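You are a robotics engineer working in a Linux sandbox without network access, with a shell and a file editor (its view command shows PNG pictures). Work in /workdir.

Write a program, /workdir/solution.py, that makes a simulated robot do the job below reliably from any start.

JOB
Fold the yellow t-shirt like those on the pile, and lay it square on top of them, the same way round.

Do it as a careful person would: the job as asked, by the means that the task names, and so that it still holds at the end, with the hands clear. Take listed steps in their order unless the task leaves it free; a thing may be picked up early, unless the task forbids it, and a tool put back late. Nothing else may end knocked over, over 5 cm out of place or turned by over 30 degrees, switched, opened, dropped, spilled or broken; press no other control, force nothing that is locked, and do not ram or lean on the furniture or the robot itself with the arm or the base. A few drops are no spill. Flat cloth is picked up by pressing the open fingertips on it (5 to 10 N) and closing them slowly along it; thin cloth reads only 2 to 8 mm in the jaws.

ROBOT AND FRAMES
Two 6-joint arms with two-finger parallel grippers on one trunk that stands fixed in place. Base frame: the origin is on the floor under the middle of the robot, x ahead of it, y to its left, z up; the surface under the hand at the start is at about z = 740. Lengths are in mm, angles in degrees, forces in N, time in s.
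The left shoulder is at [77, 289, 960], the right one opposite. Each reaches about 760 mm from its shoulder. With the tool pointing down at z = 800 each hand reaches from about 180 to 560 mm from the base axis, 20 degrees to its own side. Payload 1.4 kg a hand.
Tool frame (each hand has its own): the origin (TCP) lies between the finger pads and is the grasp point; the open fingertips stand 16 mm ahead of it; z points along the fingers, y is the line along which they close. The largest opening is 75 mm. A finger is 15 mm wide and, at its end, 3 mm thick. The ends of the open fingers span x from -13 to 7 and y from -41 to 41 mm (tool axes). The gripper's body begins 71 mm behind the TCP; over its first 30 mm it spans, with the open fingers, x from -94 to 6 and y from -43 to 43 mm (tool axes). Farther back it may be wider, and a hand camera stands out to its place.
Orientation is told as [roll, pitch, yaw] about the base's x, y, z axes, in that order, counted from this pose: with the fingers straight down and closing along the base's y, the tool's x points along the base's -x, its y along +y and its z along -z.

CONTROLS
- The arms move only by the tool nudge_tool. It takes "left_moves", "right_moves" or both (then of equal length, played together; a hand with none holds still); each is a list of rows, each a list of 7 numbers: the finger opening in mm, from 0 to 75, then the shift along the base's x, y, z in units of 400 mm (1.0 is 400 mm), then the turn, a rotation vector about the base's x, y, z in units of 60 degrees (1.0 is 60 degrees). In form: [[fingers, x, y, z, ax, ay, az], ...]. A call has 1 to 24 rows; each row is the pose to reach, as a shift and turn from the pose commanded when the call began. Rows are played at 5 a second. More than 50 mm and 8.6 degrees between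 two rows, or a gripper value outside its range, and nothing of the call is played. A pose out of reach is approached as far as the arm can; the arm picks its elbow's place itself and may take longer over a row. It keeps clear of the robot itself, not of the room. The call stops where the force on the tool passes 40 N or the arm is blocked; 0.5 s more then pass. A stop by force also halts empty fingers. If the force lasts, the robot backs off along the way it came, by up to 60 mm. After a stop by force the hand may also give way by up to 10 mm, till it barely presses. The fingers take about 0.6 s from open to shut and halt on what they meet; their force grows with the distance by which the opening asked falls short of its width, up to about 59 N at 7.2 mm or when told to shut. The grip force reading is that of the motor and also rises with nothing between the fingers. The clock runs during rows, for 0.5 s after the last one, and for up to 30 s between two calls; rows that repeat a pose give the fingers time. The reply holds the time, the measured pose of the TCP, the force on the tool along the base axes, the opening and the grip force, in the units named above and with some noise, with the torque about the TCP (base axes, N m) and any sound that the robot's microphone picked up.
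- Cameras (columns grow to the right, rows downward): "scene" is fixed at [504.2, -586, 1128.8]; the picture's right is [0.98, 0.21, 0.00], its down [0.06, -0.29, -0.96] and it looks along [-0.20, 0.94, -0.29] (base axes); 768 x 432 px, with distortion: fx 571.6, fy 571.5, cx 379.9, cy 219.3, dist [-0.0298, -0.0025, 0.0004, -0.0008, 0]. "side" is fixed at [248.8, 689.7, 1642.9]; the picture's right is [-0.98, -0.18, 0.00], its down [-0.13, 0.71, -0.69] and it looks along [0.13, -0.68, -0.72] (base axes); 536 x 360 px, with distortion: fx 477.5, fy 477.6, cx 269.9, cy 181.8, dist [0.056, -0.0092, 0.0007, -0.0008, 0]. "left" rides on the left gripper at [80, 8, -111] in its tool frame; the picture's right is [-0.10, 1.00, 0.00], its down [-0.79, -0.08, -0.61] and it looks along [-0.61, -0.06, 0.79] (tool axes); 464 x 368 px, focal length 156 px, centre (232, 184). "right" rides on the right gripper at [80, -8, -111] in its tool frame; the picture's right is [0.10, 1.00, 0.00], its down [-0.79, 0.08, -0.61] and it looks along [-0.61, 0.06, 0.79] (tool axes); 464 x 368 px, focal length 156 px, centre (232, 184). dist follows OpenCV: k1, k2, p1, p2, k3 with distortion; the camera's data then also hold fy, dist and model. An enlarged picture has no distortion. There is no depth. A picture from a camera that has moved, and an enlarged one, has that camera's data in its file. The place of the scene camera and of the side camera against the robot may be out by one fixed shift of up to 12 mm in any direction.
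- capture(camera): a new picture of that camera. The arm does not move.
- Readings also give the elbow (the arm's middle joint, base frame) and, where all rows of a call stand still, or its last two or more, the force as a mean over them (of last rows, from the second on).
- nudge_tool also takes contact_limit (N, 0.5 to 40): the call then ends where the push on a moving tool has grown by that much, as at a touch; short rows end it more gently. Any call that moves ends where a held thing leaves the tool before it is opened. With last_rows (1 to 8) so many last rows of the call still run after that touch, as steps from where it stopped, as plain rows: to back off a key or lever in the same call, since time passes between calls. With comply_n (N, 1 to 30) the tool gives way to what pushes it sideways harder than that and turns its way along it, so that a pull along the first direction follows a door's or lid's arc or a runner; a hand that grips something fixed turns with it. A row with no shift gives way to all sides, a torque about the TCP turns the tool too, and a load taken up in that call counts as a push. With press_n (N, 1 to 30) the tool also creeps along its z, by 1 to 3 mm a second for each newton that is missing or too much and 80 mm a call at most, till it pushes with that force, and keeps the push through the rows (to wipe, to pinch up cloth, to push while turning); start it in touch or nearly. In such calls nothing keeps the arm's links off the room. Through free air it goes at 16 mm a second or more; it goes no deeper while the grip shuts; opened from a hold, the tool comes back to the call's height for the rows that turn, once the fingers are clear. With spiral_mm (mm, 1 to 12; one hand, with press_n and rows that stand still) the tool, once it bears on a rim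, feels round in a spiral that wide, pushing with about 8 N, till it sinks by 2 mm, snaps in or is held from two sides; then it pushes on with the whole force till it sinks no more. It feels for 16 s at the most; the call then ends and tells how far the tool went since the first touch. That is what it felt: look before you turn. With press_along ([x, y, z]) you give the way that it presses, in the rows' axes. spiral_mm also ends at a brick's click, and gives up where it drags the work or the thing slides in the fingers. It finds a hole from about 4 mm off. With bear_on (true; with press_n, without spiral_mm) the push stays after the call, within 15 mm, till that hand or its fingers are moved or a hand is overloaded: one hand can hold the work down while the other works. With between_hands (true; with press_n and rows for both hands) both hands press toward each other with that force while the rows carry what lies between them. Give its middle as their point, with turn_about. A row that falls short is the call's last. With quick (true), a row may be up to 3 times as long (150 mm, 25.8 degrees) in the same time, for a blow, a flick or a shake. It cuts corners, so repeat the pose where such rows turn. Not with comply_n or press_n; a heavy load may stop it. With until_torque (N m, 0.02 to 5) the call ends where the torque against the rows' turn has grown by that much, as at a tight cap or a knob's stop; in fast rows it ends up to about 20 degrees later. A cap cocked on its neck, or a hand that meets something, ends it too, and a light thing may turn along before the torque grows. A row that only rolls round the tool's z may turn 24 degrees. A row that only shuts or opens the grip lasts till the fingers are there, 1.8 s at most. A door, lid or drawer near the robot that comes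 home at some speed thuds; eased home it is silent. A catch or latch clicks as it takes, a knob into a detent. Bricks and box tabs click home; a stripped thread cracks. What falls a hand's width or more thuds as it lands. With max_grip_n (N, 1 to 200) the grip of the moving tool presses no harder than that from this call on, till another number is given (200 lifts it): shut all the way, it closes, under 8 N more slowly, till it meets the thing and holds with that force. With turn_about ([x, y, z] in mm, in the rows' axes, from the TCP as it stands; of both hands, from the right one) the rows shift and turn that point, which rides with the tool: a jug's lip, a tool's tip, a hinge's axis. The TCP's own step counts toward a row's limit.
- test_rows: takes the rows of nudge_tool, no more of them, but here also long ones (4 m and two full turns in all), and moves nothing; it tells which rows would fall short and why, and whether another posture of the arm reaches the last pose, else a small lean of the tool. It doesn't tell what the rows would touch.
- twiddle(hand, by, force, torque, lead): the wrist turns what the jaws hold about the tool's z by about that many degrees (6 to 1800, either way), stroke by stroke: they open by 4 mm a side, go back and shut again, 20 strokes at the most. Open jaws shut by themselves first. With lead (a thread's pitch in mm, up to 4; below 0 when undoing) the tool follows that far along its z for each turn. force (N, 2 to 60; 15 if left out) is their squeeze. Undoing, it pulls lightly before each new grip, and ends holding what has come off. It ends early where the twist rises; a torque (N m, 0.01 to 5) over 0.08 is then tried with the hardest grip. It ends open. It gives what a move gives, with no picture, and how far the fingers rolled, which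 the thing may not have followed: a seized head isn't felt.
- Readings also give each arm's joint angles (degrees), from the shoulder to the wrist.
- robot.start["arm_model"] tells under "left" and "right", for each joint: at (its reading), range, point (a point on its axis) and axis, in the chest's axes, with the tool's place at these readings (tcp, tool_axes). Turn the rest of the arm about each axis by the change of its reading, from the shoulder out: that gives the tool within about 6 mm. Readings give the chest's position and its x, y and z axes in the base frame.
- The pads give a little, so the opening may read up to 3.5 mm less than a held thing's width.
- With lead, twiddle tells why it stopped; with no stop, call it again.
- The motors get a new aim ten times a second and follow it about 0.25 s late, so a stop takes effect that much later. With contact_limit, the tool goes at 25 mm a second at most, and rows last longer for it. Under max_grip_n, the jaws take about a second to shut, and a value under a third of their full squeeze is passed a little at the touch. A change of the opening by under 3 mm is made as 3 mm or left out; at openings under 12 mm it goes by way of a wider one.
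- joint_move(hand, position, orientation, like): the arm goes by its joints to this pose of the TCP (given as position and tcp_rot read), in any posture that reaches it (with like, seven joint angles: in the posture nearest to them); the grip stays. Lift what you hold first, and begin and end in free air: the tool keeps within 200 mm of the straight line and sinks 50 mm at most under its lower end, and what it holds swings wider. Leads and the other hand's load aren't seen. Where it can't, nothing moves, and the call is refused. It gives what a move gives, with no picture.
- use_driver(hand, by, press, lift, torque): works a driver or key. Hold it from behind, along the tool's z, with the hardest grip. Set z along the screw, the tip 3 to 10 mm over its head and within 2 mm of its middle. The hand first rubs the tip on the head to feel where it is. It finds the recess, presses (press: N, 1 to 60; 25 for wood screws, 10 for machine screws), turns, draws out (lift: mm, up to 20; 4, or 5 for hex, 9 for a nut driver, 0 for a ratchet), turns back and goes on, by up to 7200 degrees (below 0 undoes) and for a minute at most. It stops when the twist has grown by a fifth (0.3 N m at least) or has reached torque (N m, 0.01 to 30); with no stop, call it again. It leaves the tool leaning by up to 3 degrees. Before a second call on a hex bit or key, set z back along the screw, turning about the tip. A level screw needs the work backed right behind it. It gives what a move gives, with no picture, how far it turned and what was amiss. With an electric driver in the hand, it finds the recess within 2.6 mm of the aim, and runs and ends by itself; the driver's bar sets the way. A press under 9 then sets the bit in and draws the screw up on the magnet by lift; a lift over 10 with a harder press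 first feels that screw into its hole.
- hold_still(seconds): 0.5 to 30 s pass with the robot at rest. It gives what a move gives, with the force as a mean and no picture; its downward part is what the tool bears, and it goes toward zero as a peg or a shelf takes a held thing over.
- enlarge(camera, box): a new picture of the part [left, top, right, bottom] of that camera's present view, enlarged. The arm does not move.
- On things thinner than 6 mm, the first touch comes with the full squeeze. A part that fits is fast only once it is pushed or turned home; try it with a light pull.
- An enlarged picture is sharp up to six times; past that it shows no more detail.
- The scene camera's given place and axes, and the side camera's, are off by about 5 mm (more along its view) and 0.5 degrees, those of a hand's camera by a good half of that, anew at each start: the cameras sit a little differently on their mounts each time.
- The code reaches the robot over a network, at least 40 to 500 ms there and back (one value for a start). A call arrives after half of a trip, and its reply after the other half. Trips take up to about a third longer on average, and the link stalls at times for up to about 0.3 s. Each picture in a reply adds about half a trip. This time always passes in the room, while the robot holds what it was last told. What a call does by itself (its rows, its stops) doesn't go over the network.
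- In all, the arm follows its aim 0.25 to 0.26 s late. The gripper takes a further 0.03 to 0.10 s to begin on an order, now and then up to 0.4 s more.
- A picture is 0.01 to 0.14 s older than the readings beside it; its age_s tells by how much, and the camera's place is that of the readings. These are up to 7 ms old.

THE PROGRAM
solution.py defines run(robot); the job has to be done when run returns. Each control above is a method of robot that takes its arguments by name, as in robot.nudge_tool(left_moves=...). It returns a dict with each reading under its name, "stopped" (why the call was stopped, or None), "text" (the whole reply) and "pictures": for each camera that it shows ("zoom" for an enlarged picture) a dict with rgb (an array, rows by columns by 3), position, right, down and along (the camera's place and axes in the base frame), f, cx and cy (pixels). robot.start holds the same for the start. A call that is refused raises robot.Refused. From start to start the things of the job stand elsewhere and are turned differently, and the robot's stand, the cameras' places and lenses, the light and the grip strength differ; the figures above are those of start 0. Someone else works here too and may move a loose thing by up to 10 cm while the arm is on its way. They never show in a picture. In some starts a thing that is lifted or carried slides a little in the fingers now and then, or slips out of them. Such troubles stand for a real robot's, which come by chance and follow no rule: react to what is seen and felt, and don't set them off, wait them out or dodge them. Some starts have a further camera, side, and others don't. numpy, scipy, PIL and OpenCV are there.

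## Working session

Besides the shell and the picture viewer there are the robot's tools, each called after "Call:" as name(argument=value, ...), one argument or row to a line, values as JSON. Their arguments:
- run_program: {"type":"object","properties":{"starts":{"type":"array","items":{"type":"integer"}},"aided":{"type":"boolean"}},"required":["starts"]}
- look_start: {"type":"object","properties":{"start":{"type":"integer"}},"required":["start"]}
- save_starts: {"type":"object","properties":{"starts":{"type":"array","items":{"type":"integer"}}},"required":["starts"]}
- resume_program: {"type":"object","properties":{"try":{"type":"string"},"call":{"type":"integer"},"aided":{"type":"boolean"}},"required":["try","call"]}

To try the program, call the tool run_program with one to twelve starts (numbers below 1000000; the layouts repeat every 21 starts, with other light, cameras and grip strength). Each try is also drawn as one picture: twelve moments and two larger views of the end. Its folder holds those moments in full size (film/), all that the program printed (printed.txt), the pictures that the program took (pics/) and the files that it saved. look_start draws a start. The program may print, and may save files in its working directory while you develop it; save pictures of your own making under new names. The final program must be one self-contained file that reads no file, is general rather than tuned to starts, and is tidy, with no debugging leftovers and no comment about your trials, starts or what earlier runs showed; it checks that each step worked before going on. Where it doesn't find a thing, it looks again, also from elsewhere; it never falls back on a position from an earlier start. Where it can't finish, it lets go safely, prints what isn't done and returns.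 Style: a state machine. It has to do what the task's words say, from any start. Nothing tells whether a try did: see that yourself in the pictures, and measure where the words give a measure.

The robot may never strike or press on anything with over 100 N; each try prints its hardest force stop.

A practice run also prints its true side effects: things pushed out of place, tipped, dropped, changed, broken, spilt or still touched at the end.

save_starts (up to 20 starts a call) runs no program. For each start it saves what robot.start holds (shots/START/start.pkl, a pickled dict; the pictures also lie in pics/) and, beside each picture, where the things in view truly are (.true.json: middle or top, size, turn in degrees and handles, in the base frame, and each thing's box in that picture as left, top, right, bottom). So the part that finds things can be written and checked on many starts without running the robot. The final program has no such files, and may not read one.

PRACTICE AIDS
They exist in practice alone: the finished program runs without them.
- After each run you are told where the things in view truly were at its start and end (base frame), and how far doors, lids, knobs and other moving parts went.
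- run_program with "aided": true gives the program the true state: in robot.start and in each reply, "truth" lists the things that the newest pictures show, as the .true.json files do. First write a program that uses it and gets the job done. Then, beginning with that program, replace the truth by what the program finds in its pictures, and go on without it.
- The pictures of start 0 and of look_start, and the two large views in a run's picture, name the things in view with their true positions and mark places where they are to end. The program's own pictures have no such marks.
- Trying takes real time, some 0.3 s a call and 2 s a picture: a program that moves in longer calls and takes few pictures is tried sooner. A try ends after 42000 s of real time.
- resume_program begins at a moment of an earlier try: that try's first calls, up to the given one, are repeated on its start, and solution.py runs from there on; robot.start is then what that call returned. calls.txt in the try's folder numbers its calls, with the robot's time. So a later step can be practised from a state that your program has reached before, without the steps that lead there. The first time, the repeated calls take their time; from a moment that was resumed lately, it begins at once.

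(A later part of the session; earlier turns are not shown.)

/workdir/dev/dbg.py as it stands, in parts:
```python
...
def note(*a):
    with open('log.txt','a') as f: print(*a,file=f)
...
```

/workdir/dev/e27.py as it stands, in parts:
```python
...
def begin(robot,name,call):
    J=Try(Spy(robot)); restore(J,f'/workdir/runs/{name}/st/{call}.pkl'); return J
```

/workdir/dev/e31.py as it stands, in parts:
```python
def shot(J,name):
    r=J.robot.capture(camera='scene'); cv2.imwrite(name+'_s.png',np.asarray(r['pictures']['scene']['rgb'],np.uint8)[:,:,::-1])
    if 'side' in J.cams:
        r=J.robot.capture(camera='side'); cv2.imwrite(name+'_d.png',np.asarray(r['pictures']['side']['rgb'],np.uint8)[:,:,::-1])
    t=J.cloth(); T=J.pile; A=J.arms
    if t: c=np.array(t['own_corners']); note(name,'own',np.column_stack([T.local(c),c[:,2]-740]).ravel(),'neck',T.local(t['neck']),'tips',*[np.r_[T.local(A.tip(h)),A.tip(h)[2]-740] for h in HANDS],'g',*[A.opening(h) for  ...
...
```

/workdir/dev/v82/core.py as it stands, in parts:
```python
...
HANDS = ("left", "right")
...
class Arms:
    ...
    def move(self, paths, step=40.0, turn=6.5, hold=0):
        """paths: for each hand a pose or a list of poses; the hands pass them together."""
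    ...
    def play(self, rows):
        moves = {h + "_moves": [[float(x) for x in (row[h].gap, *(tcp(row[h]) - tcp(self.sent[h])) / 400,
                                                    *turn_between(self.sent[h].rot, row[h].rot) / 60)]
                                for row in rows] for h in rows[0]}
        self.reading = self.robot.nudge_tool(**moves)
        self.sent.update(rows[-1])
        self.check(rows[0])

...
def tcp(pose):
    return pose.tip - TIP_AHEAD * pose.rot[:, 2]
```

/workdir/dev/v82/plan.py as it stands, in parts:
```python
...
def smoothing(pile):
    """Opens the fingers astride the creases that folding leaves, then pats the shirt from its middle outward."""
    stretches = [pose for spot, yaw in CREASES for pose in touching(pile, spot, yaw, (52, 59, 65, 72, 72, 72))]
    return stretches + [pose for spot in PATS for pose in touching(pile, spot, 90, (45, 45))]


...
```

View /workdir/runs/082_start105003/film/07_172s.png

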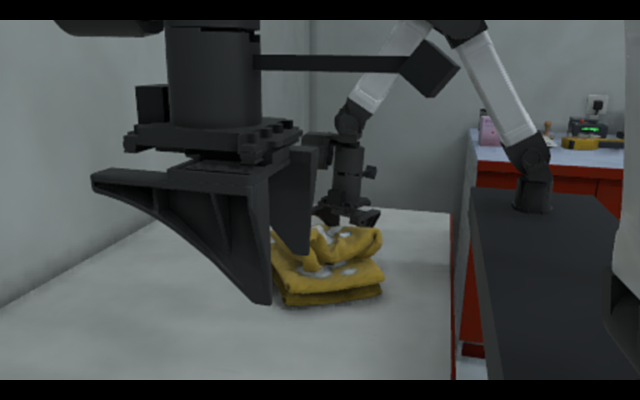

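```bash
cd /workdir; cat runs/082_start105003/calls.txt | sed -n 1,70p; echo; cat runs/082_start105002/calls.txt | sed -n 50,80p; cat dev/state.py; cat dev/dbg.py; cat dev/e27.py; cat dev/e31.py; cat dev/go.py
```

```text
1 2.6 s nudge_tool
2 2.7 s capture
3 2.8 s capture
4 11.8 s nudge_tool
5 11.9 s capture
6 12.0 s capture
7 14.2 s nudge_tool
8 15.9 s nudge_tool
9 17.9 s nudge_tool
10 18.9 s nudge_tool
11 22.3 s nudge_tool
12 25.7 s nudge_tool
13 31.4 s nudge_tool
14 32.4 s nudge_tool
15 34.0 s nudge_tool
16 38.9 s nudge_tool
17 39.0 s capture
18 42.2 s nudge_tool
19 42.3 s capture
20 45.3 s nudge_tool
21 45.3 s capture
22 47.0 s nudge_tool
23 48.6 s nudge_tool
24 51.9 s nudge_tool
25 53.1 s nudge_tool
26 55.6 s nudge_tool
27 55.7 s capture
28 60.7 s nudge_tool
29 60.8 s capture
30 62.4 s nudge_tool
31 64.1 s nudge_tool
32 66.2 s nudge_tool
33 67.5 s nudge_tool
34 71.9 s nudge_tool
35 72.0 s capture
36 76.9 s nudge_tool
37 77.0 s capture
38 78.7 s nudge_tool
39 80.3 s nudge_tool
40 82.4 s nudge_tool
41 83.7 s nudge_tool
42 87.8 s nudge_tool
43 87.9 s capture
44 90.9 s nudge_tool
45 91.0 s capture
46 97.1 s nudge_tool
47 97.2 s capture
48 97.3 s capture
49 100.0 s nudge_tool
50 101.7 s nudge_tool
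51 107.3 s nudge_tool
52 108.4 s nudge_tool
53 112.8 s nudge_tool
54 117.1 s nudge_tool
55 121.9 s nudge_tool
56 125.5 s nudge_tool
57 129.4 s nudge_tool
58 133.9 s nudge_tool
59 138.3 s nudge_tool
60 139.3 s nudge_tool
61 140.8 s nudge_tool
62 145.3 s nudge_tool
63 159.0 s nudge_tool
64 160.4 s nudge_tool
65 164.2 s nudge_tool
66 171.7 s nudge_tool
67 177.1 s nudge_tool
68 182.4 s nudge_tool
69 187.8 s nudge_tool
70 193.2 s nudge_tool

50 105.2 s nudge_tool
51 107.7 s nudge_tool
52 108.8 s nudge_tool
53 113.5 s nudge_tool
54 117.2 s nudge_tool
55 122.1 s nudge_tool
56 125.9 s nudge_tool
57 129.9 s nudge_tool
58 134.5 s nudge_tool
59 138.8 s nudge_tool
60 144.9 s nudge_tool
61 146.4 s nudge_tool
62 151.1 s nudge_tool
63 158.2 s nudge_tool
64 164.8 s nudge_tool
65 170.2 s nudge_tool
66 175.6 s nudge_tool
67 181.1 s nudge_tool
68 186.6 s nudge_tool
69 192.0 s nudge_tool
70 196.5 s nudge_tool
71 199.0 s nudge_tool
72 199.2 s capture
73 202.2 s nudge_tool
74 202.4 s capture
75 206.7 s nudge_tool
76 208.4 s nudge_tool
77 212.0 s nudge_tool
78 213.5 s nudge_tool
79 217.3 s nudge_tool
80 217.4 s capture
"""replay a try with a perfect fake arm and store the job's state after each travel: state.py TRYDIR..."""
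import sys,glob,json,pickle,types,cv2,os,numpy as np
st0=pickle.load(open('/workdir/shots/0/start.pkl','rb'))
for d in sys.argv[1:]:
    d='/workdir/runs/'+d
    m=types.ModuleType('m'); sys.modules['m']=m; exec(open(d+'/solution.py').read(),m.__dict__)
    def cam(p): return np.array(p['position']),np.column_stack([p['right'],p['down'],p['along']])
    MOUNT={}
    for h in m.HANDS:
        R=m.from_rpy(st0[h+'_tcp_rot']); c,A=cam(st0['pictures'][h]); MOUNT[h]=R.T@(c-np.array(st0[h+'_position'])),R.T@A
    def load(f):
        p=json.load(open(f[:-3]+'json')); p['rgb']=cv2.imread(f)[:,:,::-1]; return p
    def pose_of(h,p):
        c,A=cam(p); u,_,v=np.linalg.svd(A@MOUNT[h][1].T); Rt=u@v; return m.Pose(c-Rt@MOUNT[h][0]+16*Rt[:,2],Rt,0)
    Q={h:sorted(glob.glob(f'{d}/pics/*_{h}.png')) for h in m.HANDS}
    calls=[l.split()[3] for l in open(d+'/calls.txt')]; caps=[i+1 for i,c in enumerate(calls) if c=='capture']
    def put(r,h,P):
        r[h+'_position']=m.tcp(P); r[h+'_tcp_rot']=m.Rotation.from_matrix(P.rot@np.diag([-1.,1,-1])).as_euler('xyz',degrees=True)
    class R:
        Refused=KeyError; start=dict(st0); n=0
    for h in m.HANDS: put(R.start,h,pose_of(h,load(Q[h][0])))
    class A(m.Arms):
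        def play(s,rows):
            R.n+=1; s.sent.update(rows[-1]); s.reading=dict(s.reading)
            for h in rows[0]: put(s.reading,h,s.corrected(h,s.pose[h],-1)); s.reading[h+'_finger_gap']=max(s.pose[h].gap,5)
    out=[]
    class J(m.Job):
        def view(s,h,reply=None):
            p=load(Q[h].pop(0)); return m.View(h,p,pose_of(h,p))
        def look(s,*hs):
            for h in hs: R.n=caps.pop(0)
            return [s.view(h) for h in hs]
        def pinch(s,goals,least):
            r=m.Job.pinch(s,goals,least)
            nxt=[c for c in caps if c>R.n]
            return r and not (s.halved and len(Q['left'])>0)
        def travel(s,*a):
            m.Job.travel(s,*a); who=sys._getframe(1).f_code.co_name
            dd={k:v for k,v in s.__dict__.items() if k not in ('robot','arms','eyes','trail')}
            os.makedirs(d+'/st',exist_ok=True)
            pickle.dump((R.n,{k:(('F',v.origin,v.heading) if isinstance(v,m.Frame) else v) for k,v in dd.items()},s.eyes.errors,s.eyes.certainty,[{h:tuple(p.__dict__.values()) for h,p in q.items()} for q in (s.arms.pose,s.arms.sent)],s.arms.lead,[]),open(f'{d}/st/{R.n}.pkl','wb')); out.append(f'{who}:{R.n}')
    j=J(R); j.arms=A(R)
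    try: j.run()
    except IndexError: out.append('OUT OF PICTURES')
    print(d,*out,'of',len(calls))
import time,pickle,traceback
np.set_printoptions(precision=0,suppress=True,linewidth=170)
T0=[time.time()]
def note(*a):
    with open('log.txt','a') as f: print(*a,file=f)
PILES=np.array([(457,-405),(476,-457),(332,-359),(376,-317),(360,-301),(550,-377),(316,-347),(428,-309),(451,-327),(427,-303),(432,-445),(538,-248),(451,-305),(383,-449),(449,-394),(482,-487),(342,-310),(463,-368),(407,-446),(473,-472),(442,-390)])
def layout(robot):
    ts=sorted([t for t in robot.start.get('truth',[]) if t['name'].startswith('folded')],key=lambda t:t['centre'][2])
    return int(np.argmin(np.linalg.norm(PILES-ts[0]['centre'][:2],axis=1))) if ts else 0
def fs(F): return 'None' if F is None else '(%.0f %.0f %.0f)'%(*F.origin,F.heading)
def rel(F,T): return '(%.0f %.0f %.0f)'%(*T.local(F.origin),wrap(F.heading-T.heading))
class Spy:
    def __init__(s,robot): s.r=robot; s.start=robot.start; s.Refused=robot.Refused; s.truth=robot.start.get('truth',[]); s.n=0; s.pics=0
    def __getattr__(s,k):
        def call(**kw):
            r=getattr(s.r,k)(**kw); s.n+=1
            if k=='capture' and 'truth' in r: s.truth=r['truth']
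            if k=='nudge_tool' and (r['stopped'] or 'out of reach' in r['text']): note('STOP',s.n,[l[:400] for l in r['text'].split('\n') if not l.startswith(('left_','right_','chest','time','truth'))],*[(h,r[h+'_position'],r[h+'_ft_force'],r[h+'_joint angles']) for h in HANDS if h+'_moves' in kw],len(list(kw.values())[0]))
            return r
        return call
class Debug(Job):
    def log(s,tag,hands=HANDS):
        A=s.arms; t=time.time(); L=A.reading
        note(f'- {tag} #{s.robot.n} t={L["time"]} w{t-T0[0]:.0f}',*[f"| {h[0]} {A.tip(h)} e{A.tip(h)-A.pose[h].tip} F{np.array(L.get(h+'_mean force',L[h+'_ft_force']))} g{A.opening(h)}" for h in hands]); T0[0]=t
    def slabs(s,F):
        ts=sorted([t for t in s.robot.truth if t['name'].startswith('folded')],key=lambda t:t['centre'][2])
        return [Frame(np.array(t['centre'][:2]),F.heading+wrap(2*((t['yaw']+180)%180-90-F.heading))/2) for t in ts]
    def cloth(s):
        ts=[t for t in s.robot.truth if t['name']=='yellow t-shirt']; return ts[-1] if ts else None
    def locate(s,pattern,views,guess=None,covered=None):
        fit,search=s.eyes.fit,s.eyes.search; got=[]
        s.eyes.fit=lambda *a:(got.append(fit(*a)),got[-1])[1]; s.eyes.search=lambda *a:(got.append(search(*a)),got[-1])[1]
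        F=Job.locate(s,pattern,views,guess,covered); s.eyes.fit,s.eyes.search=fit,search
        out=[f'see {pattern.name} #{s.robot.n}',fs(F),' '.join('%.2f'%g[1] for g in got)]
        if F and guess: out+=['moved',rel(F,guess)]
        t=s.cloth()
        if F and pattern in (PILE,STACK): out+=['true',*[rel(T,F) for T in s.slabs(F)]]
        if F and t and pattern in (FLAT,HALVED): out+=['corners',F.local(np.array(t['own_corners'])).ravel(),'neck',F.local(t['neck']),'top',t['top_z']]
        if pattern is FLAT: out+=[np.array2string(s.eyes.errors[:,3:6].ravel(),precision=1)]
        note(*out); return F
    def press(s,goals,push): Job.press(s,goals,push); s.log('pressed',goals)
    def let_go(s,hands,gap): s.log('opening',hands); Job.let_go(s,hands,gap)
    def pinch(s,goals,least): r=Job.pinch(s,goals,least); s.log('pinched',goals); return r
    def recover(s,state,trouble):
        note('TROUBLE',state.__name__,repr(trouble)[:160],[f'{f.name}:{f.lineno}' for f in traceback.extract_tb(trouble.__traceback__)]); return Job.recover(s,state,trouble)
    def go(s):
        try: s.run()
        except Exception as e: note('FAILED',repr(e),[f'{f.name}:{f.lineno}' for f in traceback.extract_tb(e.__traceback__)])
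    def plan_view(s,view,F,name,z=60):
        cells=grid(np.arange(175,-175,-1.),np.arange(175,-175,-1.)); pos,turn=s.eyes.camera(view)
        loc=(np.dstack([F.at(cells[...,0],cells[...,1]),np.full(cells.shape[:2],TABLE+z)])-pos)@turn
        o=cv2.remap(view.rgb,(view.centre+view.focal*loc[...,:2]/loc[...,2:]).astype(np.float32),None,cv2.INTER_CUBIC)[:,:,::-1]
        o=np.clip(o*1.2,0,255).astype(np.uint8).copy()
        for T in s.slabs(F)[-1:] or [F]: cv2.polylines(o,[(175-F.local(T.at(*PILE_CORNERS.T)))[:,::-1].round().astype(np.int32)],True,(255,120,0),1)
        cv2.imwrite(name+'.png',o)
    def view(s,hand,reply):
        v=Job.view(s,hand,reply); v.rgb=np.asarray(reply['pictures'][hand]['rgb'],np.uint8); return v
def _named(n):
    def f(s): note('==',n); return getattr(Job,n)(s)
    f.__name__=n; return f
for _n in ('survey','grip_shirt','halve','check_halved','draw_pile','grip_halved','fold_onto_pile','smooth','inspect','return_pile','park'): setattr(Debug,_n,_named(_n))
def _logged(f):
    def g(*a,**k):
        t=time.time(); r=f(*a,**k); p=r and r[0]
        if p and a[2:3]!=(1.8,): note('push',f.__name__,f'{p.direction:.0f}/{p.chord:.0f}/{p.turn:.0f}','%.1fs'%(time.time()-t))
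        return r
    return g
push_home,push_round=_logged(push_home),_logged(push_round)
def keep(s,name):
    d={k:v for k,v in s.__dict__.items() if k not in ('robot','arms','eyes')}
    pickle.dump((s.robot.n,{k:(('F',v.origin,v.heading) if isinstance(v,Frame) else v) for k,v in d.items() if k!='trail'},s.eyes.errors,s.eyes.certainty,[{h:tuple(p.__dict__.values()) for h,p in q.items()} for q in (s.arms.pose,s.arms.sent)],s.arms.lead,s.robot.truth),open(name+'.pkl','wb')); note('KEEP',name,s.robot.n)
def restore(s,f):
    s.robot.n,d,s.eyes.errors,s.eyes.certainty,ps,s.arms.lead,s.robot.truth=pickle.load(open(f,'rb'))
    s.__dict__.update({k:(Frame(*v[1:]) if isinstance(v,tuple) and v[0]=='F' else v) for k,v in d.items()})
    s.arms.pose,s.arms.sent=[{h:Pose(*p) for h,p in q.items()} for q in ps]; s.arms.offsets=dict(zip(HANDS,s.eyes.errors[:,:6]))
class Try(Debug):
    def locate(s,*a): return Job.locate(s,*a)
    def snap(s,name):
        p=s.pile; s.travel({'right':overlooking('right',p.origin)}); v=s.look('right'); t=s.cloth(); T=s.slabs(p)[-1]
        R,a=s.eyes.fit(v,PRINT,p); s.plan_view(v[0],p,name)
        note(name,'pile err',rel(p,T),'print',rel(R,T),'%.2f'%a,'own',T.local(np.array(t['own_corners'])).ravel(),'neck',T.local(t['neck']),'c',T.local(t['centre']),t['centre'][2],'top',t['top_z'],'open',t['lies_open'])
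    def do(s,path): s.travel({'right':path[0]}); s.arms.move({'right':path},step=25,hold=1)
    def stretch(s,*spots,gaps=(52,59,65,72,72,72)): s.do([q for *spot,yaw in spots for q in touching(s.pile,spot,yaw,gaps)])
    def pats(s,spots=PATS): s.do([q for spot in spots for q in touching(s.pile,spot,90,(45,45))])
RIGHT=[(*c,y) for c,y in CREASES[:3]]
def begin(robot,name,call):
    J=Try(Spy(robot)); restore(J,f'/workdir/runs/{name}/st/{call}.pkl'); return J
def shot(J,name):
    r=J.robot.capture(camera='scene'); cv2.imwrite(name+'_s.png',np.asarray(r['pictures']['scene']['rgb'],np.uint8)[:,:,::-1])
    if 'side' in J.cams:
        r=J.robot.capture(camera='side'); cv2.imwrite(name+'_d.png',np.asarray(r['pictures']['side']['rgb'],np.uint8)[:,:,::-1])
    t=J.cloth(); T=J.pile; A=J.arms
    if t: c=np.array(t['own_corners']); note(name,'own',np.column_stack([T.local(c),c[:,2]-740]).ravel(),'neck',T.local(t['neck']),'tips',*[np.r_[T.local(A.tip(h)),A.tip(h)[2]-740] for h in HANDS],'g',*[A.opening(h) for h in HANDS])
def fold(s,legs=None):
    line, spread = s.halved.shifted(GRIP_MIDDLE, SIDE_GRIP), s.spread(); note('spread',spread); shot(s,'a0')
    H=hoisting(line, spread); s.carry(H[:2], 28); shot(s,'a1'); s.carry(H[2:], 28); shot(s,'a2')
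    s.carry(bringing(line, s.pile, spread), 25); shot(s,'a3')
    for k,(stations, step) in enumerate(legs or ((LAY_DOWN[:2], 22),(LAY_DOWN[2:], 22), (FOLD_OVER, 20), (LIFT_OFF, 25), (LAY_DOWN[:2], 22),(LAY_DOWN[2:], 22), (FOLD_OVER, 16))):
        s.carry(over_pile(s.pile, spread, stations), step); shot(s,'b%d'%k)
    s.laid = True
    s.let_go(HANDS, 24); s.travel({'left':s.PARKED['left']}); s.snap('laid')
def pick(J):
    J.cams=['scene']
    try: J.robot.capture(camera='side'); J.cams.append('side')
    except J.robot.Refused: pass
    seen=J.locate(HALVED,J.look(*HANDS),J.halved,J.under_pile); note('seen',fs(seen),fs(J.halved)); J.halved=seen or J.halved
    t=J.cloth(); note('own',J.halved.local(np.array(t['own_corners'])).ravel(),'neck',J.halved.local(t['neck']))
    return J.pinch(side_grips(J.halved), {"left": 3.0, "right": 3.7})
def variants(s,vs,keep_at=None):
    s.cams=['scene']
    line, spread = s.halved.shifted(GRIP_MIDDLE, SIDE_GRIP), s.spread(); note('spread',spread)
    s.carry(hoisting(line, spread), 28); s.carry(bringing(line, s.pile, spread), 25); keep(s,'hanging')
    tries(s,vs,spread)
def tries(s,vs,spread):
    for k,(lay,over) in enumerate(vs):
        if k: s.carry(over_pile(s.pile, spread, LIFT_OFF), 25)
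        s.carry(over_pile(s.pile, spread, lay), 22); shot(s,'v%da'%k)
        s.carry(over_pile(s.pile, spread, over), 18); shot(s,'v%db'%k)
    s.laid = True
    s.let_go(HANDS, 24); s.travel({'left':s.PARKED['left']}); s.snap('laid')
V1=LAY_DOWN[:2]+((11,-20,264,24),(11,45,248,23),(9,104,222,22),(7,102,162,22))
V2=LAY_DOWN[:2]+((11,-30,262,24),(11,50,243,23),(9,125,205,22),(7,98,162,22))
PINCHES=((7,75,-6),)+PINCHES[1:]
def run(robot):
    J=begin(robot,'069_start94500',46)
    if pick(J):
        J.cams=['scene']; shot(J,'a0'); J.fold_onto_pile(); J.travel({'left':J.PARKED['left']}); J.snap('laid'); J.smooth(); J.snap('smooth')
```

```bash
cd /workdir; cat > dev/calls.py <<'E'
import sys,glob
for d in sorted(glob.glob(f'/workdir/runs/{sys.argv[1]}_start*')):
    L=[l.split() for l in open(d+'/calls.txt')]; t=0; o=[]
    for n,tt,_,k in L:
        o.append('C' if k=='capture' else ('J' if k=='joint_move' else '%.1f'%(float(tt)-t))); t=float(tt)
    s=' '.join(o); segs=s.split('C'); big=max(segs,key=len)
    print(d[-6:],big)
E
python3 dev/calls.py 082; python3 dev/calls.py 069
```

```text
105000  2.4 2.4 5.8 1.2 4.8 3.9 4.9 3.9 4.0 4.7 4.4 5.8 1.6 5.2 7.3 5.8 5.5 5.5 5.5 5.6 5.5 4.5 2.7 
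105001  2.8 2.0 6.0 1.3 4.8 4.0 5.1 4.1 4.7 4.8 4.7 1.3 1.8 4.9 7.3 5.9 5.7 5.7 5.7 5.8 5.7 4.5 2.8 
105002  2.4 1.7 2.5 1.1 4.7 3.7 4.9 3.8 4.0 4.6 4.3 6.1 1.5 4.7 7.1 6.6 5.4 5.4 5.5 5.5 5.4 4.5 2.5 
105003  2.7 1.7 5.6 1.1 4.4 4.3 4.8 3.6 3.9 4.5 4.4 1.0 1.5 4.5 13.7 1.4 3.8 7.5 5.4 5.3 5.4 5.4 5.1 0.8 1.5 4.2 J J 7.4 5.5 5.4 5.4 5.4 5.4 5.4 4.3 2.5 
105004  2.5 1.9 2.6 1.2 4.6 3.9 4.8 3.8 4.2 4.8 4.4 1.9 1.6 5.0 7.8 5.7 5.5 5.6 5.5 5.7 5.5 4.2 2.7 
105005  2.2 1.8 5.6 1.1 4.7 3.9 5.0 3.7 3.8 5.0 4.5 5.7 1.5 4.6 7.2 5.6 5.6 5.4 5.4 5.5 5.5 4.6 2.5 
105006  2.5 2.0 5.9 1.3 4.7 4.1 5.0 4.0 4.4 4.9 4.7 6.3 1.7 4.7 7.5 6.0 6.0 5.7 5.6 5.6 5.7 4.2 2.7 
105007  2.6 1.9 5.8 1.3 4.6 4.0 5.1 3.8 4.1 4.7 4.7 1.6 1.7 4.7 7.2 6.7 5.5 5.6 5.6 5.6 5.6 4.6 2.7 
105011  2.2 1.6 5.6 1.1 4.6 3.7 4.9 3.6 3.9 4.5 4.3 1.5 1.4 4.8 6.8 6.0 5.9 5.4 5.4 5.4 5.4 4.4 2.5 
105012  2.3 1.6 5.7 1.5 4.4 3.7 4.9 3.7 3.8 4.5 4.3 6.0 1.5 4.5 7.2 6.8 5.4 5.4 5.4 5.4 5.3 4.4 2.5 
105013  2.6 2.0 5.9 1.3 4.9 4.0 5.0 3.9 4.2 5.1 4.8 1.7 1.7 4.9 7.3 5.9 5.7 5.6 5.8 5.7 5.6 4.7 2.8 
105015  2.2 1.7 5.7 1.6 4.8 3.8 4.8 3.8 3.9 4.6 4.4 1.1 1.5 5.6 7.1 5.5 5.4 5.5 5.4 5.5 5.4 4.5 2.5 
t94500  2.2 1.7 5.7 1.1 4.8 3.7 4.9 3.7 4.4 4.6 4.3 1.5 1.5 4.6 7.3 5.4 5.4 5.5 5.4 5.5 5.4 4.2 2.5 
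t94502  2.3 2.4 5.7 1.7 4.9 3.8 4.9 3.8 4.2 4.7 4.5 6.2 1.7 5.2 7.3 6.4 5.6 5.5 5.6 5.5 5.6 4.6 2.6 
t94505  2.6 2.0 6.0 1.3 4.9 3.9 5.4 4.2 4.2 4.9 4.6 6.0 1.9 5.0 7.7 6.2 5.9 5.7 5.8 5.7 5.8 4.8 2.8 
t94506  2.3 1.7 2.6 1.1 4.8 4.0 4.9 3.8 4.0 4.6 4.5 5.7 1.6 5.2 7.4 5.7 5.6 5.4 5.6 5.4 5.5 4.3 2.6 
t94508  2.3 1.8 2.2 1.3 5.2 3.9 5.0 3.8 3.9 4.8 4.5 1.1 1.6 5.3 7.1 6.2 5.6 5.5 5.6 5.6 5.5 4.4 2.6 
t94509  2.5 1.7 2.5 1.0 4.7 3.7 4.9 3.7 3.9 4.6 4.3 1.0 1.5 4.5 6.7 6.4 5.5 5.5 5.4 5.4 5.3 4.4 2.6 
t94511  2.7 2.4 2.4 1.1 4.3 3.7 4.8 3.8 3.9 4.6 4.6 1.1 1.4 4.5 7.7 6.0 5.8 5.4 5.4 5.4 5.5 4.4 2.4 
t94512  2.6 2.4 5.8 1.2 4.6 4.0 5.0 4.0 4.1 4.8 4.5 1.7 1.6 5.0 8.0 6.0 5.6 5.6 5.6 5.6 5.6 4.6 2.6 
t94514  2.4 1.8 2.3 1.1 4.5 3.9 5.0 3.9 4.0 4.7 4.6 6.2 1.6 4.8 7.9 11.2 5.6 5.6 5.6 5.5 5.6 4.6 2.6 
t94516  2.6 2.1 6.0 1.3 4.7 4.1 5.1 4.0 4.4 4.9 4.7 6.0 1.8 5.5 7.5 6.8 5.7 5.8 5.7 5.9 5.7 4.6 2.8 
t94518  2.4 1.9 2.7 1.2 5.0 4.1 5.2 3.9 4.1 4.8 4.6 1.7 1.7 4.9 7.5 7.0 5.6 5.7 5.6 5.7 5.6 4.7 2.7 
t94519  2.3 1.8 5.6 1.6 4.4 4.0 4.9 3.7 4.0 4.5 4.3 6.1 1.6 4.6 7.3 5.6 5.5 5.4 5.5 5.4 5.5 4.4 2.6 
```

```bash
cd /workdir; export OMP_NUM_THREADS=1 OPENBLAS_NUM_THREADS=1; cat dev/rp.py; time python3 dev/rp.py 082 105000 105001 105002 105004 105005 105006 105007 105011 105012 105013 105015
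```

```text
"""replay an unaided run's pictures through its own solution.py: rp.py RUN  (end truth pasted in dev/truth_RUN.txt)"""
import sys,glob,json,re,pickle,types,os,cv2,numpy as np
run=sys.argv[1]; only=sys.argv[2:]
TR={int(l.split()[0]):[float(x) for x in l.split()[1:]] for l in open(f'/workdir/dev/truth_{run}.txt') if l.strip()}
st=pickle.load(open('/workdir/shots/0/start.pkl','rb')); tiles=[]
for d in sorted(glob.glob(f'/workdir/runs/{run}_start*'),key=lambda s:int(s.split('start')[-1])):
    n=int(d.split('start')[-1])
    if only and str(n) not in only: continue
    m=types.ModuleType('m'); sys.modules['m']=m; exec(open(d+'/solution.py').read(),m.__dict__)
    def cam(p): return np.array(p['position']),np.column_stack([p['right'],p['down'],p['along']])
    MOUNT={}
    for h in m.HANDS:
        R=m.from_rpy(st[h+'_tcp_rot']); c,A=cam(st['pictures'][h]); MOUNT[h]=R.T@(c-np.array(st[h+'_position'])),R.T@A
    def load(f):
        p=json.load(open(f[:-3]+'json')); p['rgb']=cv2.imread(f)[:,:,::-1]; return p
    Q={h:sorted(glob.glob(f'{d}/pics/*_{h}.png')) for h in m.HANDS}
    class R:
        Refused=KeyError; start=st
    log=[]
    class J(m.Job):
        def view(s,h,reply=None):
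            p=load(Q[h].pop(0)); c,A=cam(p); u,_,v=np.linalg.svd(A@MOUNT[h][1].T); Rt=u@v
            V=m.View(h,p,m.Pose(c-Rt@MOUNT[h][0]+16*Rt[:,2],Rt,0)); V.rgb=p['rgb']; s.last=V; return V
        def look(s,*hs): return [s.view(h) for h in hs]
        def locate(s,pat,*a):
            F=m.Job.locate(s,pat,*a); log.append(f'{pat.name[:4]}'+('(%.0f %.0f %.0f)'%(*F.origin,F.heading) if F else '(None)')); return F
        def smooth(s):
            pickle.dump((s.pile.origin,s.pile.heading,s.eyes.errors,s.eyes.certainty),open(d+'/pre.pkl','wb')); return m.Job.smooth(s)
        travel=press=let_go=carry=lambda *a,**k:None
        pinch=lambda *a:True; spread=lambda s:72.; near_down=lambda s,g:{h:np.zeros(3) for h in g}
    j=J(R); j.arms.move=lambda *a,**k:None
    try: j.run()
    except IndexError: log.append('OUT OF PICTURES')
    while Q['right']: j.view('right'); log.append('LEFT OVER')
    if only: print(n,*log,'home',j.home)
    cx,cy,cz,nx,ny,x1,y1,a1,x2,y2,a2=TR[n][:11]
    s0=json.load(open(glob.glob(f'/workdir/shots/{n%21}/pics/*.true.json')[0])) if 0 else None
    T,L=m.Frame(np.array([x1,y1]),a1+90),m.Frame(np.array([x2,y2]),a2+90); V=j.last
    S,_=j.eyes.fit([V],m.STACK,T); P,ag=j.eyes.fit([V],m.PRINT,S)
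    cells=m.grid(np.arange(175,-175,-1.),np.arange(175,-175,-1.)); pos,turn=j.eyes.camera(V)
    loc=(np.dstack([T.at(cells[...,0],cells[...,1]),np.full(cells.shape[:2],800.)])-pos)@turn
    o=cv2.remap(np.ascontiguousarray(V.rgb),(V.centre+V.focal*loc[...,:2]/loc[...,2:]).astype(np.float32),None,cv2.INTER_CUBIC)[:,:,::-1]
    o=np.clip(o*1.2,0,255).astype(np.uint8).copy(); cv2.polylines(o,[(175-m.PILE_CORNERS)[:,::-1].round().astype(np.int32)],True,(255,120,0),1)
    cv2.putText(o,f'{n} L{n%21}',(4,14),0,0.5,(0,0,255)); tiles.append(o)
    H=[(457,-405,23),(476,-457,19),(332,-359,22),(376,-317,16),(360,-301,31),(550,-377,-20),(316,-347,15),(428,-309,-30),(451,-327,-1),(427,-303,1),(432,-445,8),(538,-248,9),(451,-305,-28),(383,-449,-30),(449,-394,6),(482,-487,19),(342,-310,-32),(463,-368,-27),(407,-446,5),(473,-472,11),(442,-390,-7)][n%21]
    yel=V.evidence((pos,turn),T.at(cells[...,0],cells[...,1]),58)>0; yel=m.ndimage.binary_opening(yel,iterations=2); lab,k=m.ndimage.label(yel); yel=lab==np.bincount(lab[lab>0]).argmax()
    c=cells[yel]; size=np.ptp(c,axis=0)
    print(n,'L%d'%(n%21),'mid',T.local([cx,cy]).round(),'z',cz,'neck',T.local([nx,ny]).round(),'print turn %.0f fit %.2f'%(m.wrap(P.heading-T.heading),ag),'seen size',size,'over %.0f'%j.eyes.overhang(V,T),'| pile off %.0f mm %.0f deg'%(np.hypot(x2-H[0],y2-H[1]),L.heading-H[2]),'| pushes',j.attempts['push the pile back'],*[l for l in log if 'None' in l or l.isupper()],open(d+'/printed.txt').read().strip(),flush=True)
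while len(tiles)%6: tiles.append(tiles[0]*0)
cv2.imwrite('/workdir/dev/t.png',np.vstack([np.hstack(tiles[i:i+6]) for i in range(0,len(tiles),6)]))
105000 shir(458 67 2) shir(455 71 3) halv(494 165 -52) pile(461 -408 25) pile(462 -402 26) pile(459 -201 -15) pile(458 -202 -16) pile(432 -200 -58) pile(432 -201 -60) pile(436 -196 -63) halv(496 165 -51) halv(492 165 -51) pile(435 -197 -63) pile(435 -197 -63) pile(450 -327 -12) pile(448 -392 21) home Frame(origin=array([ 460.9060001 , -407.75305241]), heading=np.float64(24.641517865170158))
105000 L0 mid [-12.   5.] z 792.0 neck [106.   8.] print turn 1 fit 1.00 seen size [229. 188.] over 4 | pile off 17 mm -6 deg | pushes 2 
105001 shir(426 -22 9) shir(428 -26 10) halv(489 166 -53) pile(477 -457 21) pile(477 -456 23) pile(449 -208 -33) pile(451 -213 -36) pile(435 -202 -64) halv(489 166 -52) halv(490 161 -52) pile(431 -202 -65) pile(431 -202 -65) pile(421 -404 -32) pile(441 -311 8) pile(465 -442 14) home Frame(origin=array([ 476.85035113, -457.39647244]), heading=np.float64(20.934811667743674))
105001 L1 mid [-14.  -2.] z 792.0 neck [102.   5.] print turn 1 fit 1.00 seen size [223. 183.] over 4 | pile off 22 mm -8 deg | pushes 3 
105002 shir(498 70 -14) shir(501 71 -13) halv(488 162 -51) pile(333 -362 24) pile(337 -360 26) pile(427 -206 -28) pile(426 -210 -30) pile(426 -199 -61) pile(423 -202 -64) pile(433 -195 -65) halv(488 162 -51) halv(488 163 -50) pile(425 -193 -66) pile(425 -193 -66) pile(395 -135 -51) pile(329 -354 23) home Frame(origin=array([ 333.15038249, -362.49585701]), heading=np.float64(24.46820675418263))
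105002 L2 mid [-14.   1.] z 792.0 neck [99.  4.] print turn 2 fit 1.00 seen size [222. 194.] over 8 | pile off 15 mm -6 deg | pushes 2 
105004 shir(495 123 -10) shir(490 126 -9) halv(487 166 -52) pile(366 -296 33) pile(367 -297 34) pile(429 -192 1) pile(429 -196 2) pile(425 -196 -62) halv(488 165 -52) halv(487 160 -52) pile(427 -202 -63) pile(427 -204 -63) pile(372 -137 -36) pile(363 -285 33) home Frame(origin=array([ 366.1806562 , -296.13537016]), heading=np.float64(33.36590814420978))
105004 L4 mid [-5.  3.] z 793.0 neck [107.  -2.] print turn -4 fit 1.00 seen size [226. 189.] over 4 | pile off 13 mm -5 deg | pushes 2 
105005 shir(480 45 -6) shir(485 46 -5) halv(490 165 -51) pile(556 -384 -17) pile(556 -383 -18) pile(465 -206 -49) pile(464 -212 -52) pile(444 -200 -66) halv(490 164 -51) halv(491 163 -49) pile(441 -207 -64) pile(442 -210 -64) pile(507 -339 -57) pile(486 -423 -41) pile(527 -354 -29) pile(514 -371 -17) pile(538 -345 -21) pile(545 -377 -25) home Frame(origin=array([ 555.86945593, -383.94298892]), heading=np.float64(-16.815500017984448))
105005 L5 mid [-13.   1.] z 794.0 neck [99. 16.] print turn 1 fit 0.94 seen size [214. 196.] over 6 | pile off 9 mm 2 deg | pushes 6 
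105006 shir(468 128 -1) shir(469 127 -0) halv(488 166 -52) pile(317 -355 18) pile(318 -353 18) pile(430 -197 -36) pile(430 -200 -39) pile(434 -198 -61) halv(488 167 -51) halv(482 160 -50) pile(435 -199 -58) pile(436 -198 -58) pile(350 -342 6) pile(320 -339 9) home Frame(origin=array([ 316.75020201, -354.76436616]), heading=np.float64(17.568206569240687))
105006 L6 mid [-12.   7.] z 792.0 neck [97. 18.] print turn 3 fit 1.00 seen size [221. 190.] over 8 | pile off 15 mm -12 deg | pushes 2 
105007 shir(456 75 1) shir(462 72 1) halv(484 167 -52) pile(424 -315 -27) pile(427 -317 -28) pile(447 -207 -51) pile(445 -210 -54) pile(439 -200 -65) halv(484 168 -52) halv(488 168 -52) pile(436 -212 -66) pile(437 -215 -66) pile(422 -322 -29) home Frame(origin=array([ 423.82844784, -315.03430967]), heading=np.float64(-27.401437374883415))
105007 L7 mid [-0. -4.] z 792.0 neck [112.  -3.] print turn -2 fit 1.00 seen size [242. 191.] over 14 | pile off 2 mm 0 deg | pushes 1 
105011 shir(495 153 22) shir(500 153 22) halv(488 165 -51) pile(542 -258 13) pile(540 -256 13) pile(472 -192 6) pile(472 -196 7) pile(430 -203 -62) halv(489 165 -51) halv(491 166 -50) pile(432 -212 -62) pile(433 -215 -62) pile(429 -309 -29) pile(458 -175 3) pile(571 -233 10) pile(556 -285 22) home Frame(origin=array([ 541.59857235, -258.08281896]), heading=np.float64(12.90097700350708))
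105011 L11 mid [2. 3.] z 793.0 neck [116.   2.] print turn -3 fit 1.00 seen size [182. 190.] over 6 | pile off 40 mm 11 deg | pushes 4 
105012 shir(474 158 -7) shir(471 159 -7) halv(490 167 -52) pile(455 -311 -26) pile(454 -311 -26) pile(449 -201 -48) pile(447 -205 -51) pile(438 -198 -63) halv(489 169 -53) halv(491 163 -52) pile(441 -204 -64) pile(442 -207 -65) pile(446 -299 -20) home Frame(origin=array([ 454.55312743, -311.26576675]), heading=np.float64(-26.1048794237866))
105012 L12 mid [-6.  5.] z 793.0 neck [109.  -2.] print turn -2 fit 1.00 seen size [230. 190.] over 4 | pile off 9 mm 8 deg | pushes 1 
105013 shir(530 -59 4) shir(529 -61 4) halv(488 170 -51) pile(385 -460 -27) pile(388 -459 -28) pile(438 -205 -67) halv(488 170 -51) halv(492 167 -50) pile(438 -213 -67) pile(439 -216 -68) pile(428 -365 -24) pile(384 -446 -31) home Frame(origin=array([ 385.28854174, -460.17633348]), heading=np.float64(-27.130328104793932))
105013 L13 mid [-3.  1.] z 792.0 neck [109.   1.] print turn -1 fit 1.00 seen size [240. 191.] over 10 | pile off 14 mm -2 deg | pushes 2 
105015 shir(499 -31 6) shir(504 -36 7) halv(484 172 -54) pile(480 -491 23) pile(481 -490 22) pile(461 -209 -33) pile(460 -213 -35) pile(438 -205 -64) halv(485 171 -53) halv(491 159 -51) pile(430 -210 -66) pile(431 -213 -67) pile(412 -415 -31) pile(423 -298 26) pile(479 -470 7) home Frame(origin=array([ 480.44169671, -490.90368271]), heading=np.float64(22.7107168502514))
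105015 L15 mid [-8. -4.] z 794.0 neck [96. -8.] print turn -6 fit 0.99 seen size [222. 199.] over 8 | pile off 26 mm -9 deg | pushes 3 
real	2m14.566s
user	2m7.865s
sys	0m3.315s
```

View /workdir/dev/t.png

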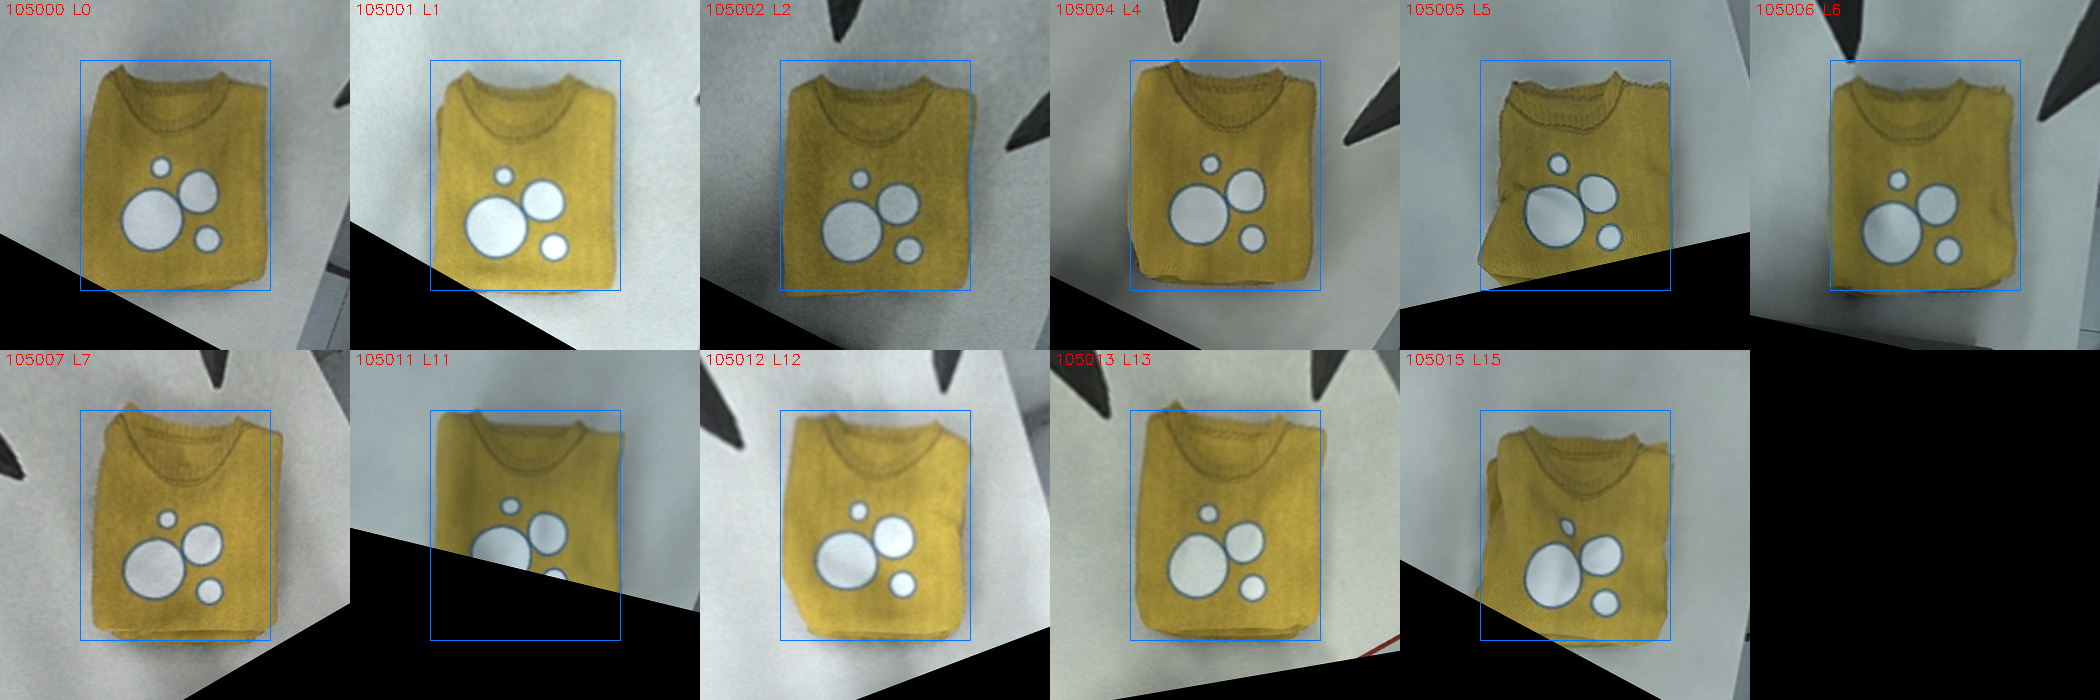

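```bash
cd /workdir; python3 - <<'E'
import cv2,numpy as np
d='runs/082_start105003/film/'
a=[cv2.imread(d+f) for f in ('05_107s.png','06_134s.png','07_172s.png','08_205s.png')]
a=[cv2.resize(x[130:380,200:500],None,fx=2.5,fy=2.5,interpolation=cv2.INTER_CUBIC) for x in a]
cv2.imwrite('dev/t2.png',np.vstack([np.hstack(a[:2]),np.hstack(a[2:])]))
E
```

```text
(no output)
```

View /workdir/dev/t2.png

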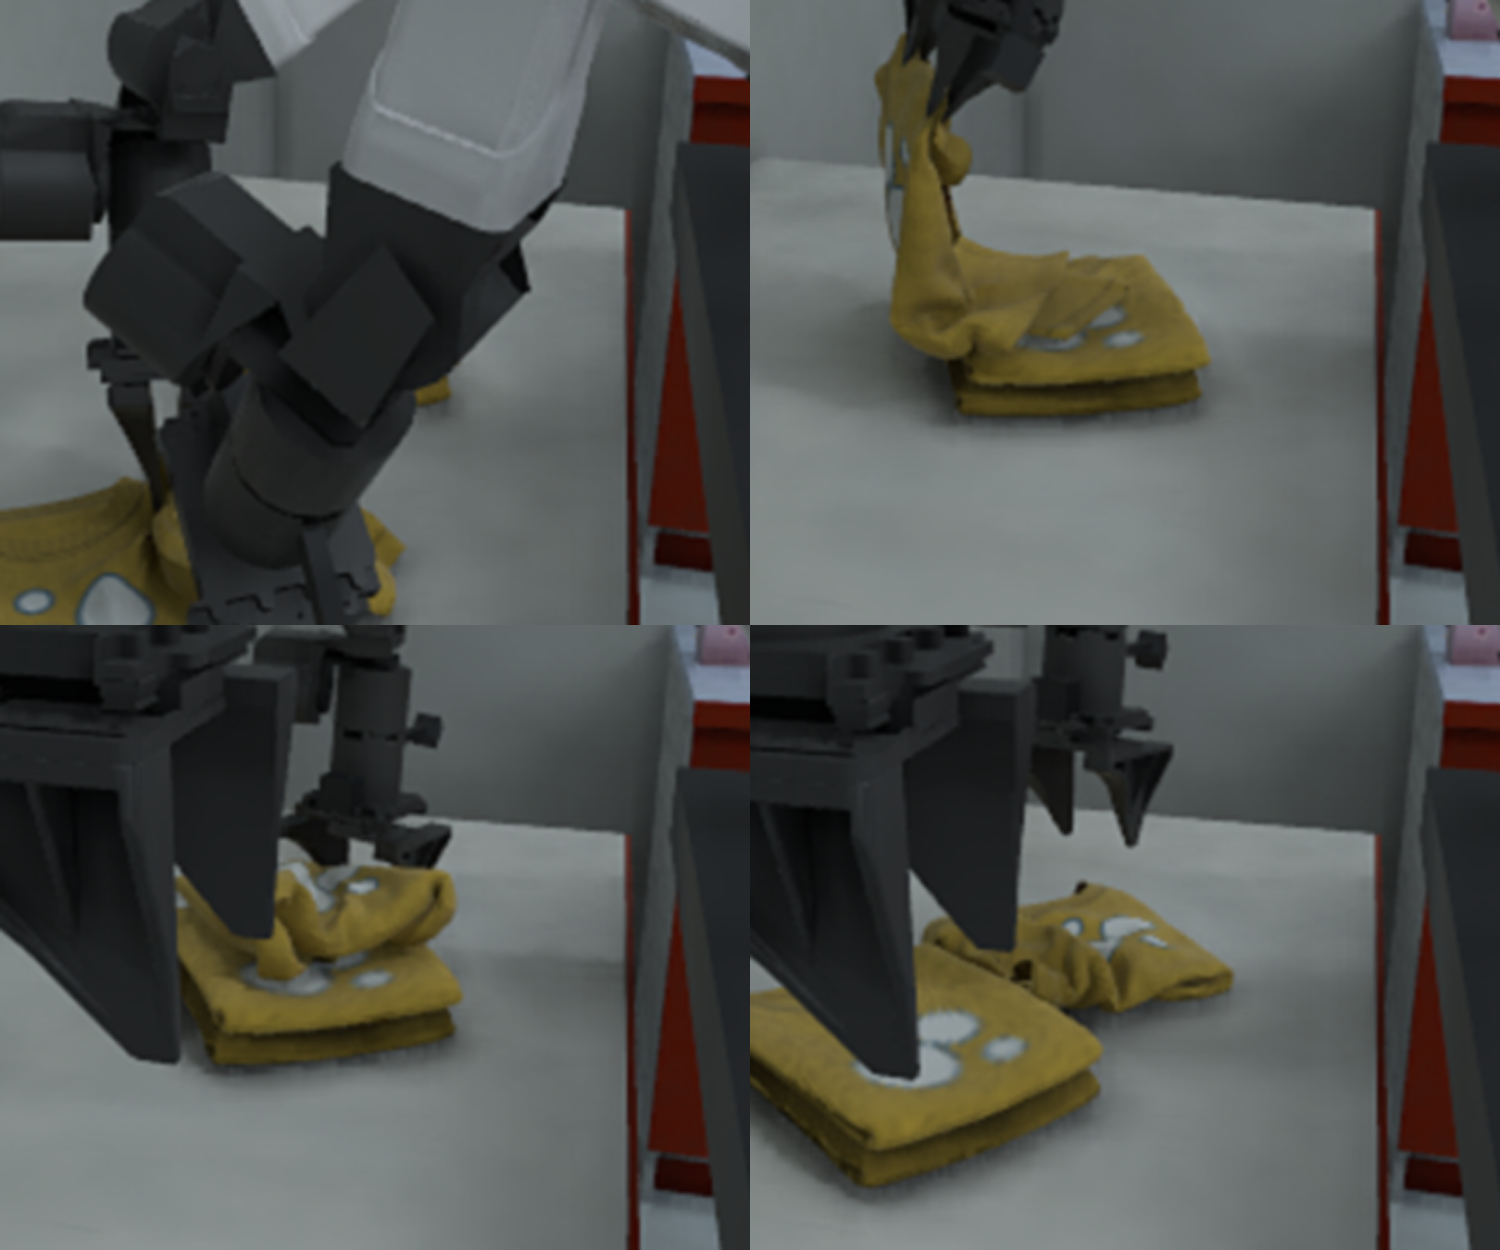

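```bash
cd /workdir; export OMP_NUM_THREADS=1 OPENBLAS_NUM_THREADS=1; time python3 dev/state.py 082_start105003; ls runs/082_start105003/st
```

```text
Not done: inspect (could not lay the shirt neat and square on the pile)
Not done: return pile (found no way to push the pile back)
/workdir/runs/082_start105003 survey:1 grip_shirt:4 find:16 find:18 draw_pile:20 find:26 draw_pile:28 find:34 draw_pile:36 find:42 find:44 grip_halved:46 smooth:62 find:71 smooth:87 find:96 find:98 return_pile:100 find:104 park:106 of 106
1.pkl
100.pkl
104.pkl
106.pkl
16.pkl
18.pkl
20.pkl
26.pkl
28.pkl
34.pkl
36.pkl
4.pkl
42.pkl
44.pkl
46.pkl
62.pkl
71.pkl
87.pkl
96.pkl
98.pkl
real	0m28.524s
user	0m27.733s
sys	0m0.641s
```

```bash
cd /workdir; cp solution.py dev/v82_solution.py; cat dev/mk.sh; cat > dev/go.py <<'E'
def brief(r): return [l[:300] for l in r['text'].split('\n') if not l.startswith(('left_','right_','chest','truth'))]
def run(robot):
    J=begin(robot,'082_start105003',62); J.cams=['scene','side']
    r=robot.start; note('start',r['stopped'],brief(r),*[(h,r[h+'_position'],r[h+'_ft_force'],r[h+'_finger_gap'],r[h+'_joint angles'],tcp(J.arms.sent[h])) for h in HANDS])
    shot(J,'s0'); play=J.arms.play; k=[0]
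    def logged(rows):
        k[0]+=1
        try: play(rows)
        finally:
            r=J.arms.reading; note('call',k[0],len(rows),r['stopped'],brief(r),r['right_position'],tcp(rows[-1].get('right',J.arms.sent['right'])),r['right_ft_force'],r['right_finger_gap'],r['right_joint angles']); shot(J,'s%d'%k[0])
        if k[0]>=3: raise SystemExit
    J.arms.play=logged
    try: J.arms.move({"right": smoothing(J.pile)}, step=25, hold=1)
    except BaseException as e: note('END',repr(e))
E
dev/mk.sh dev/core.py dev/see.py dev/plan.py dev/job.py dev/dbg.py dev/e27.py dev/e31.py dev/go.py
```

```text
#!/bin/sh
cat "$@" > /workdir/solution.py; python3 -m py_compile /workdir/solution.py; date
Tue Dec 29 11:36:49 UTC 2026
```

Call:
resume_program(
  try="082_start105003",
  call=62,
  aided=true,
)

```text
start 105003: the program ran to its end; ended at 165 s after 11 calls; force stops 0; side effects: tee pile was pushed out of place; picture: runs/083_start105003/film.png
truly, at the start (base frame, mm): yellow t-shirt middle [546.0, 49.0, 742.0], its own corners (two of the hem, then the upper outer ends) [[313.0, 213.0, 742.0], [317.0, -120.0, 742.0], [664.0, -202.0, 743.0], [658.0, 302.0, 743.0]], the middle of its top edge [749.0, 51.0, 742.0], 100% lying open; folded yellow t-shirt middle [378.0, -323.0, 771.0], turned -71.0 degrees; folded yellow t-shirt middle [376.0, -317.0, 750.0], turned -74.0 degrees
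truly, at the end (base frame, mm): yellow t-shirt middle [429.0, -185.0, 793.0], its own corners (two of the hem, then the upper outer ends) [[446.0, -258.0, 783.0], [432.0, -288.0, 783.0], [483.0, -194.0, 791.0], [388.0, -221.0, 783.0]], the middle of its top edge [476.0, -291.0, 783.0], 28% lying open; folded yellow t-shirt middle [429.0, -195.0, 771.0], turned -155.0 degrees; folded yellow t-shirt middle [428.0, -191.0, 750.0], turned -156.0 degrees
```

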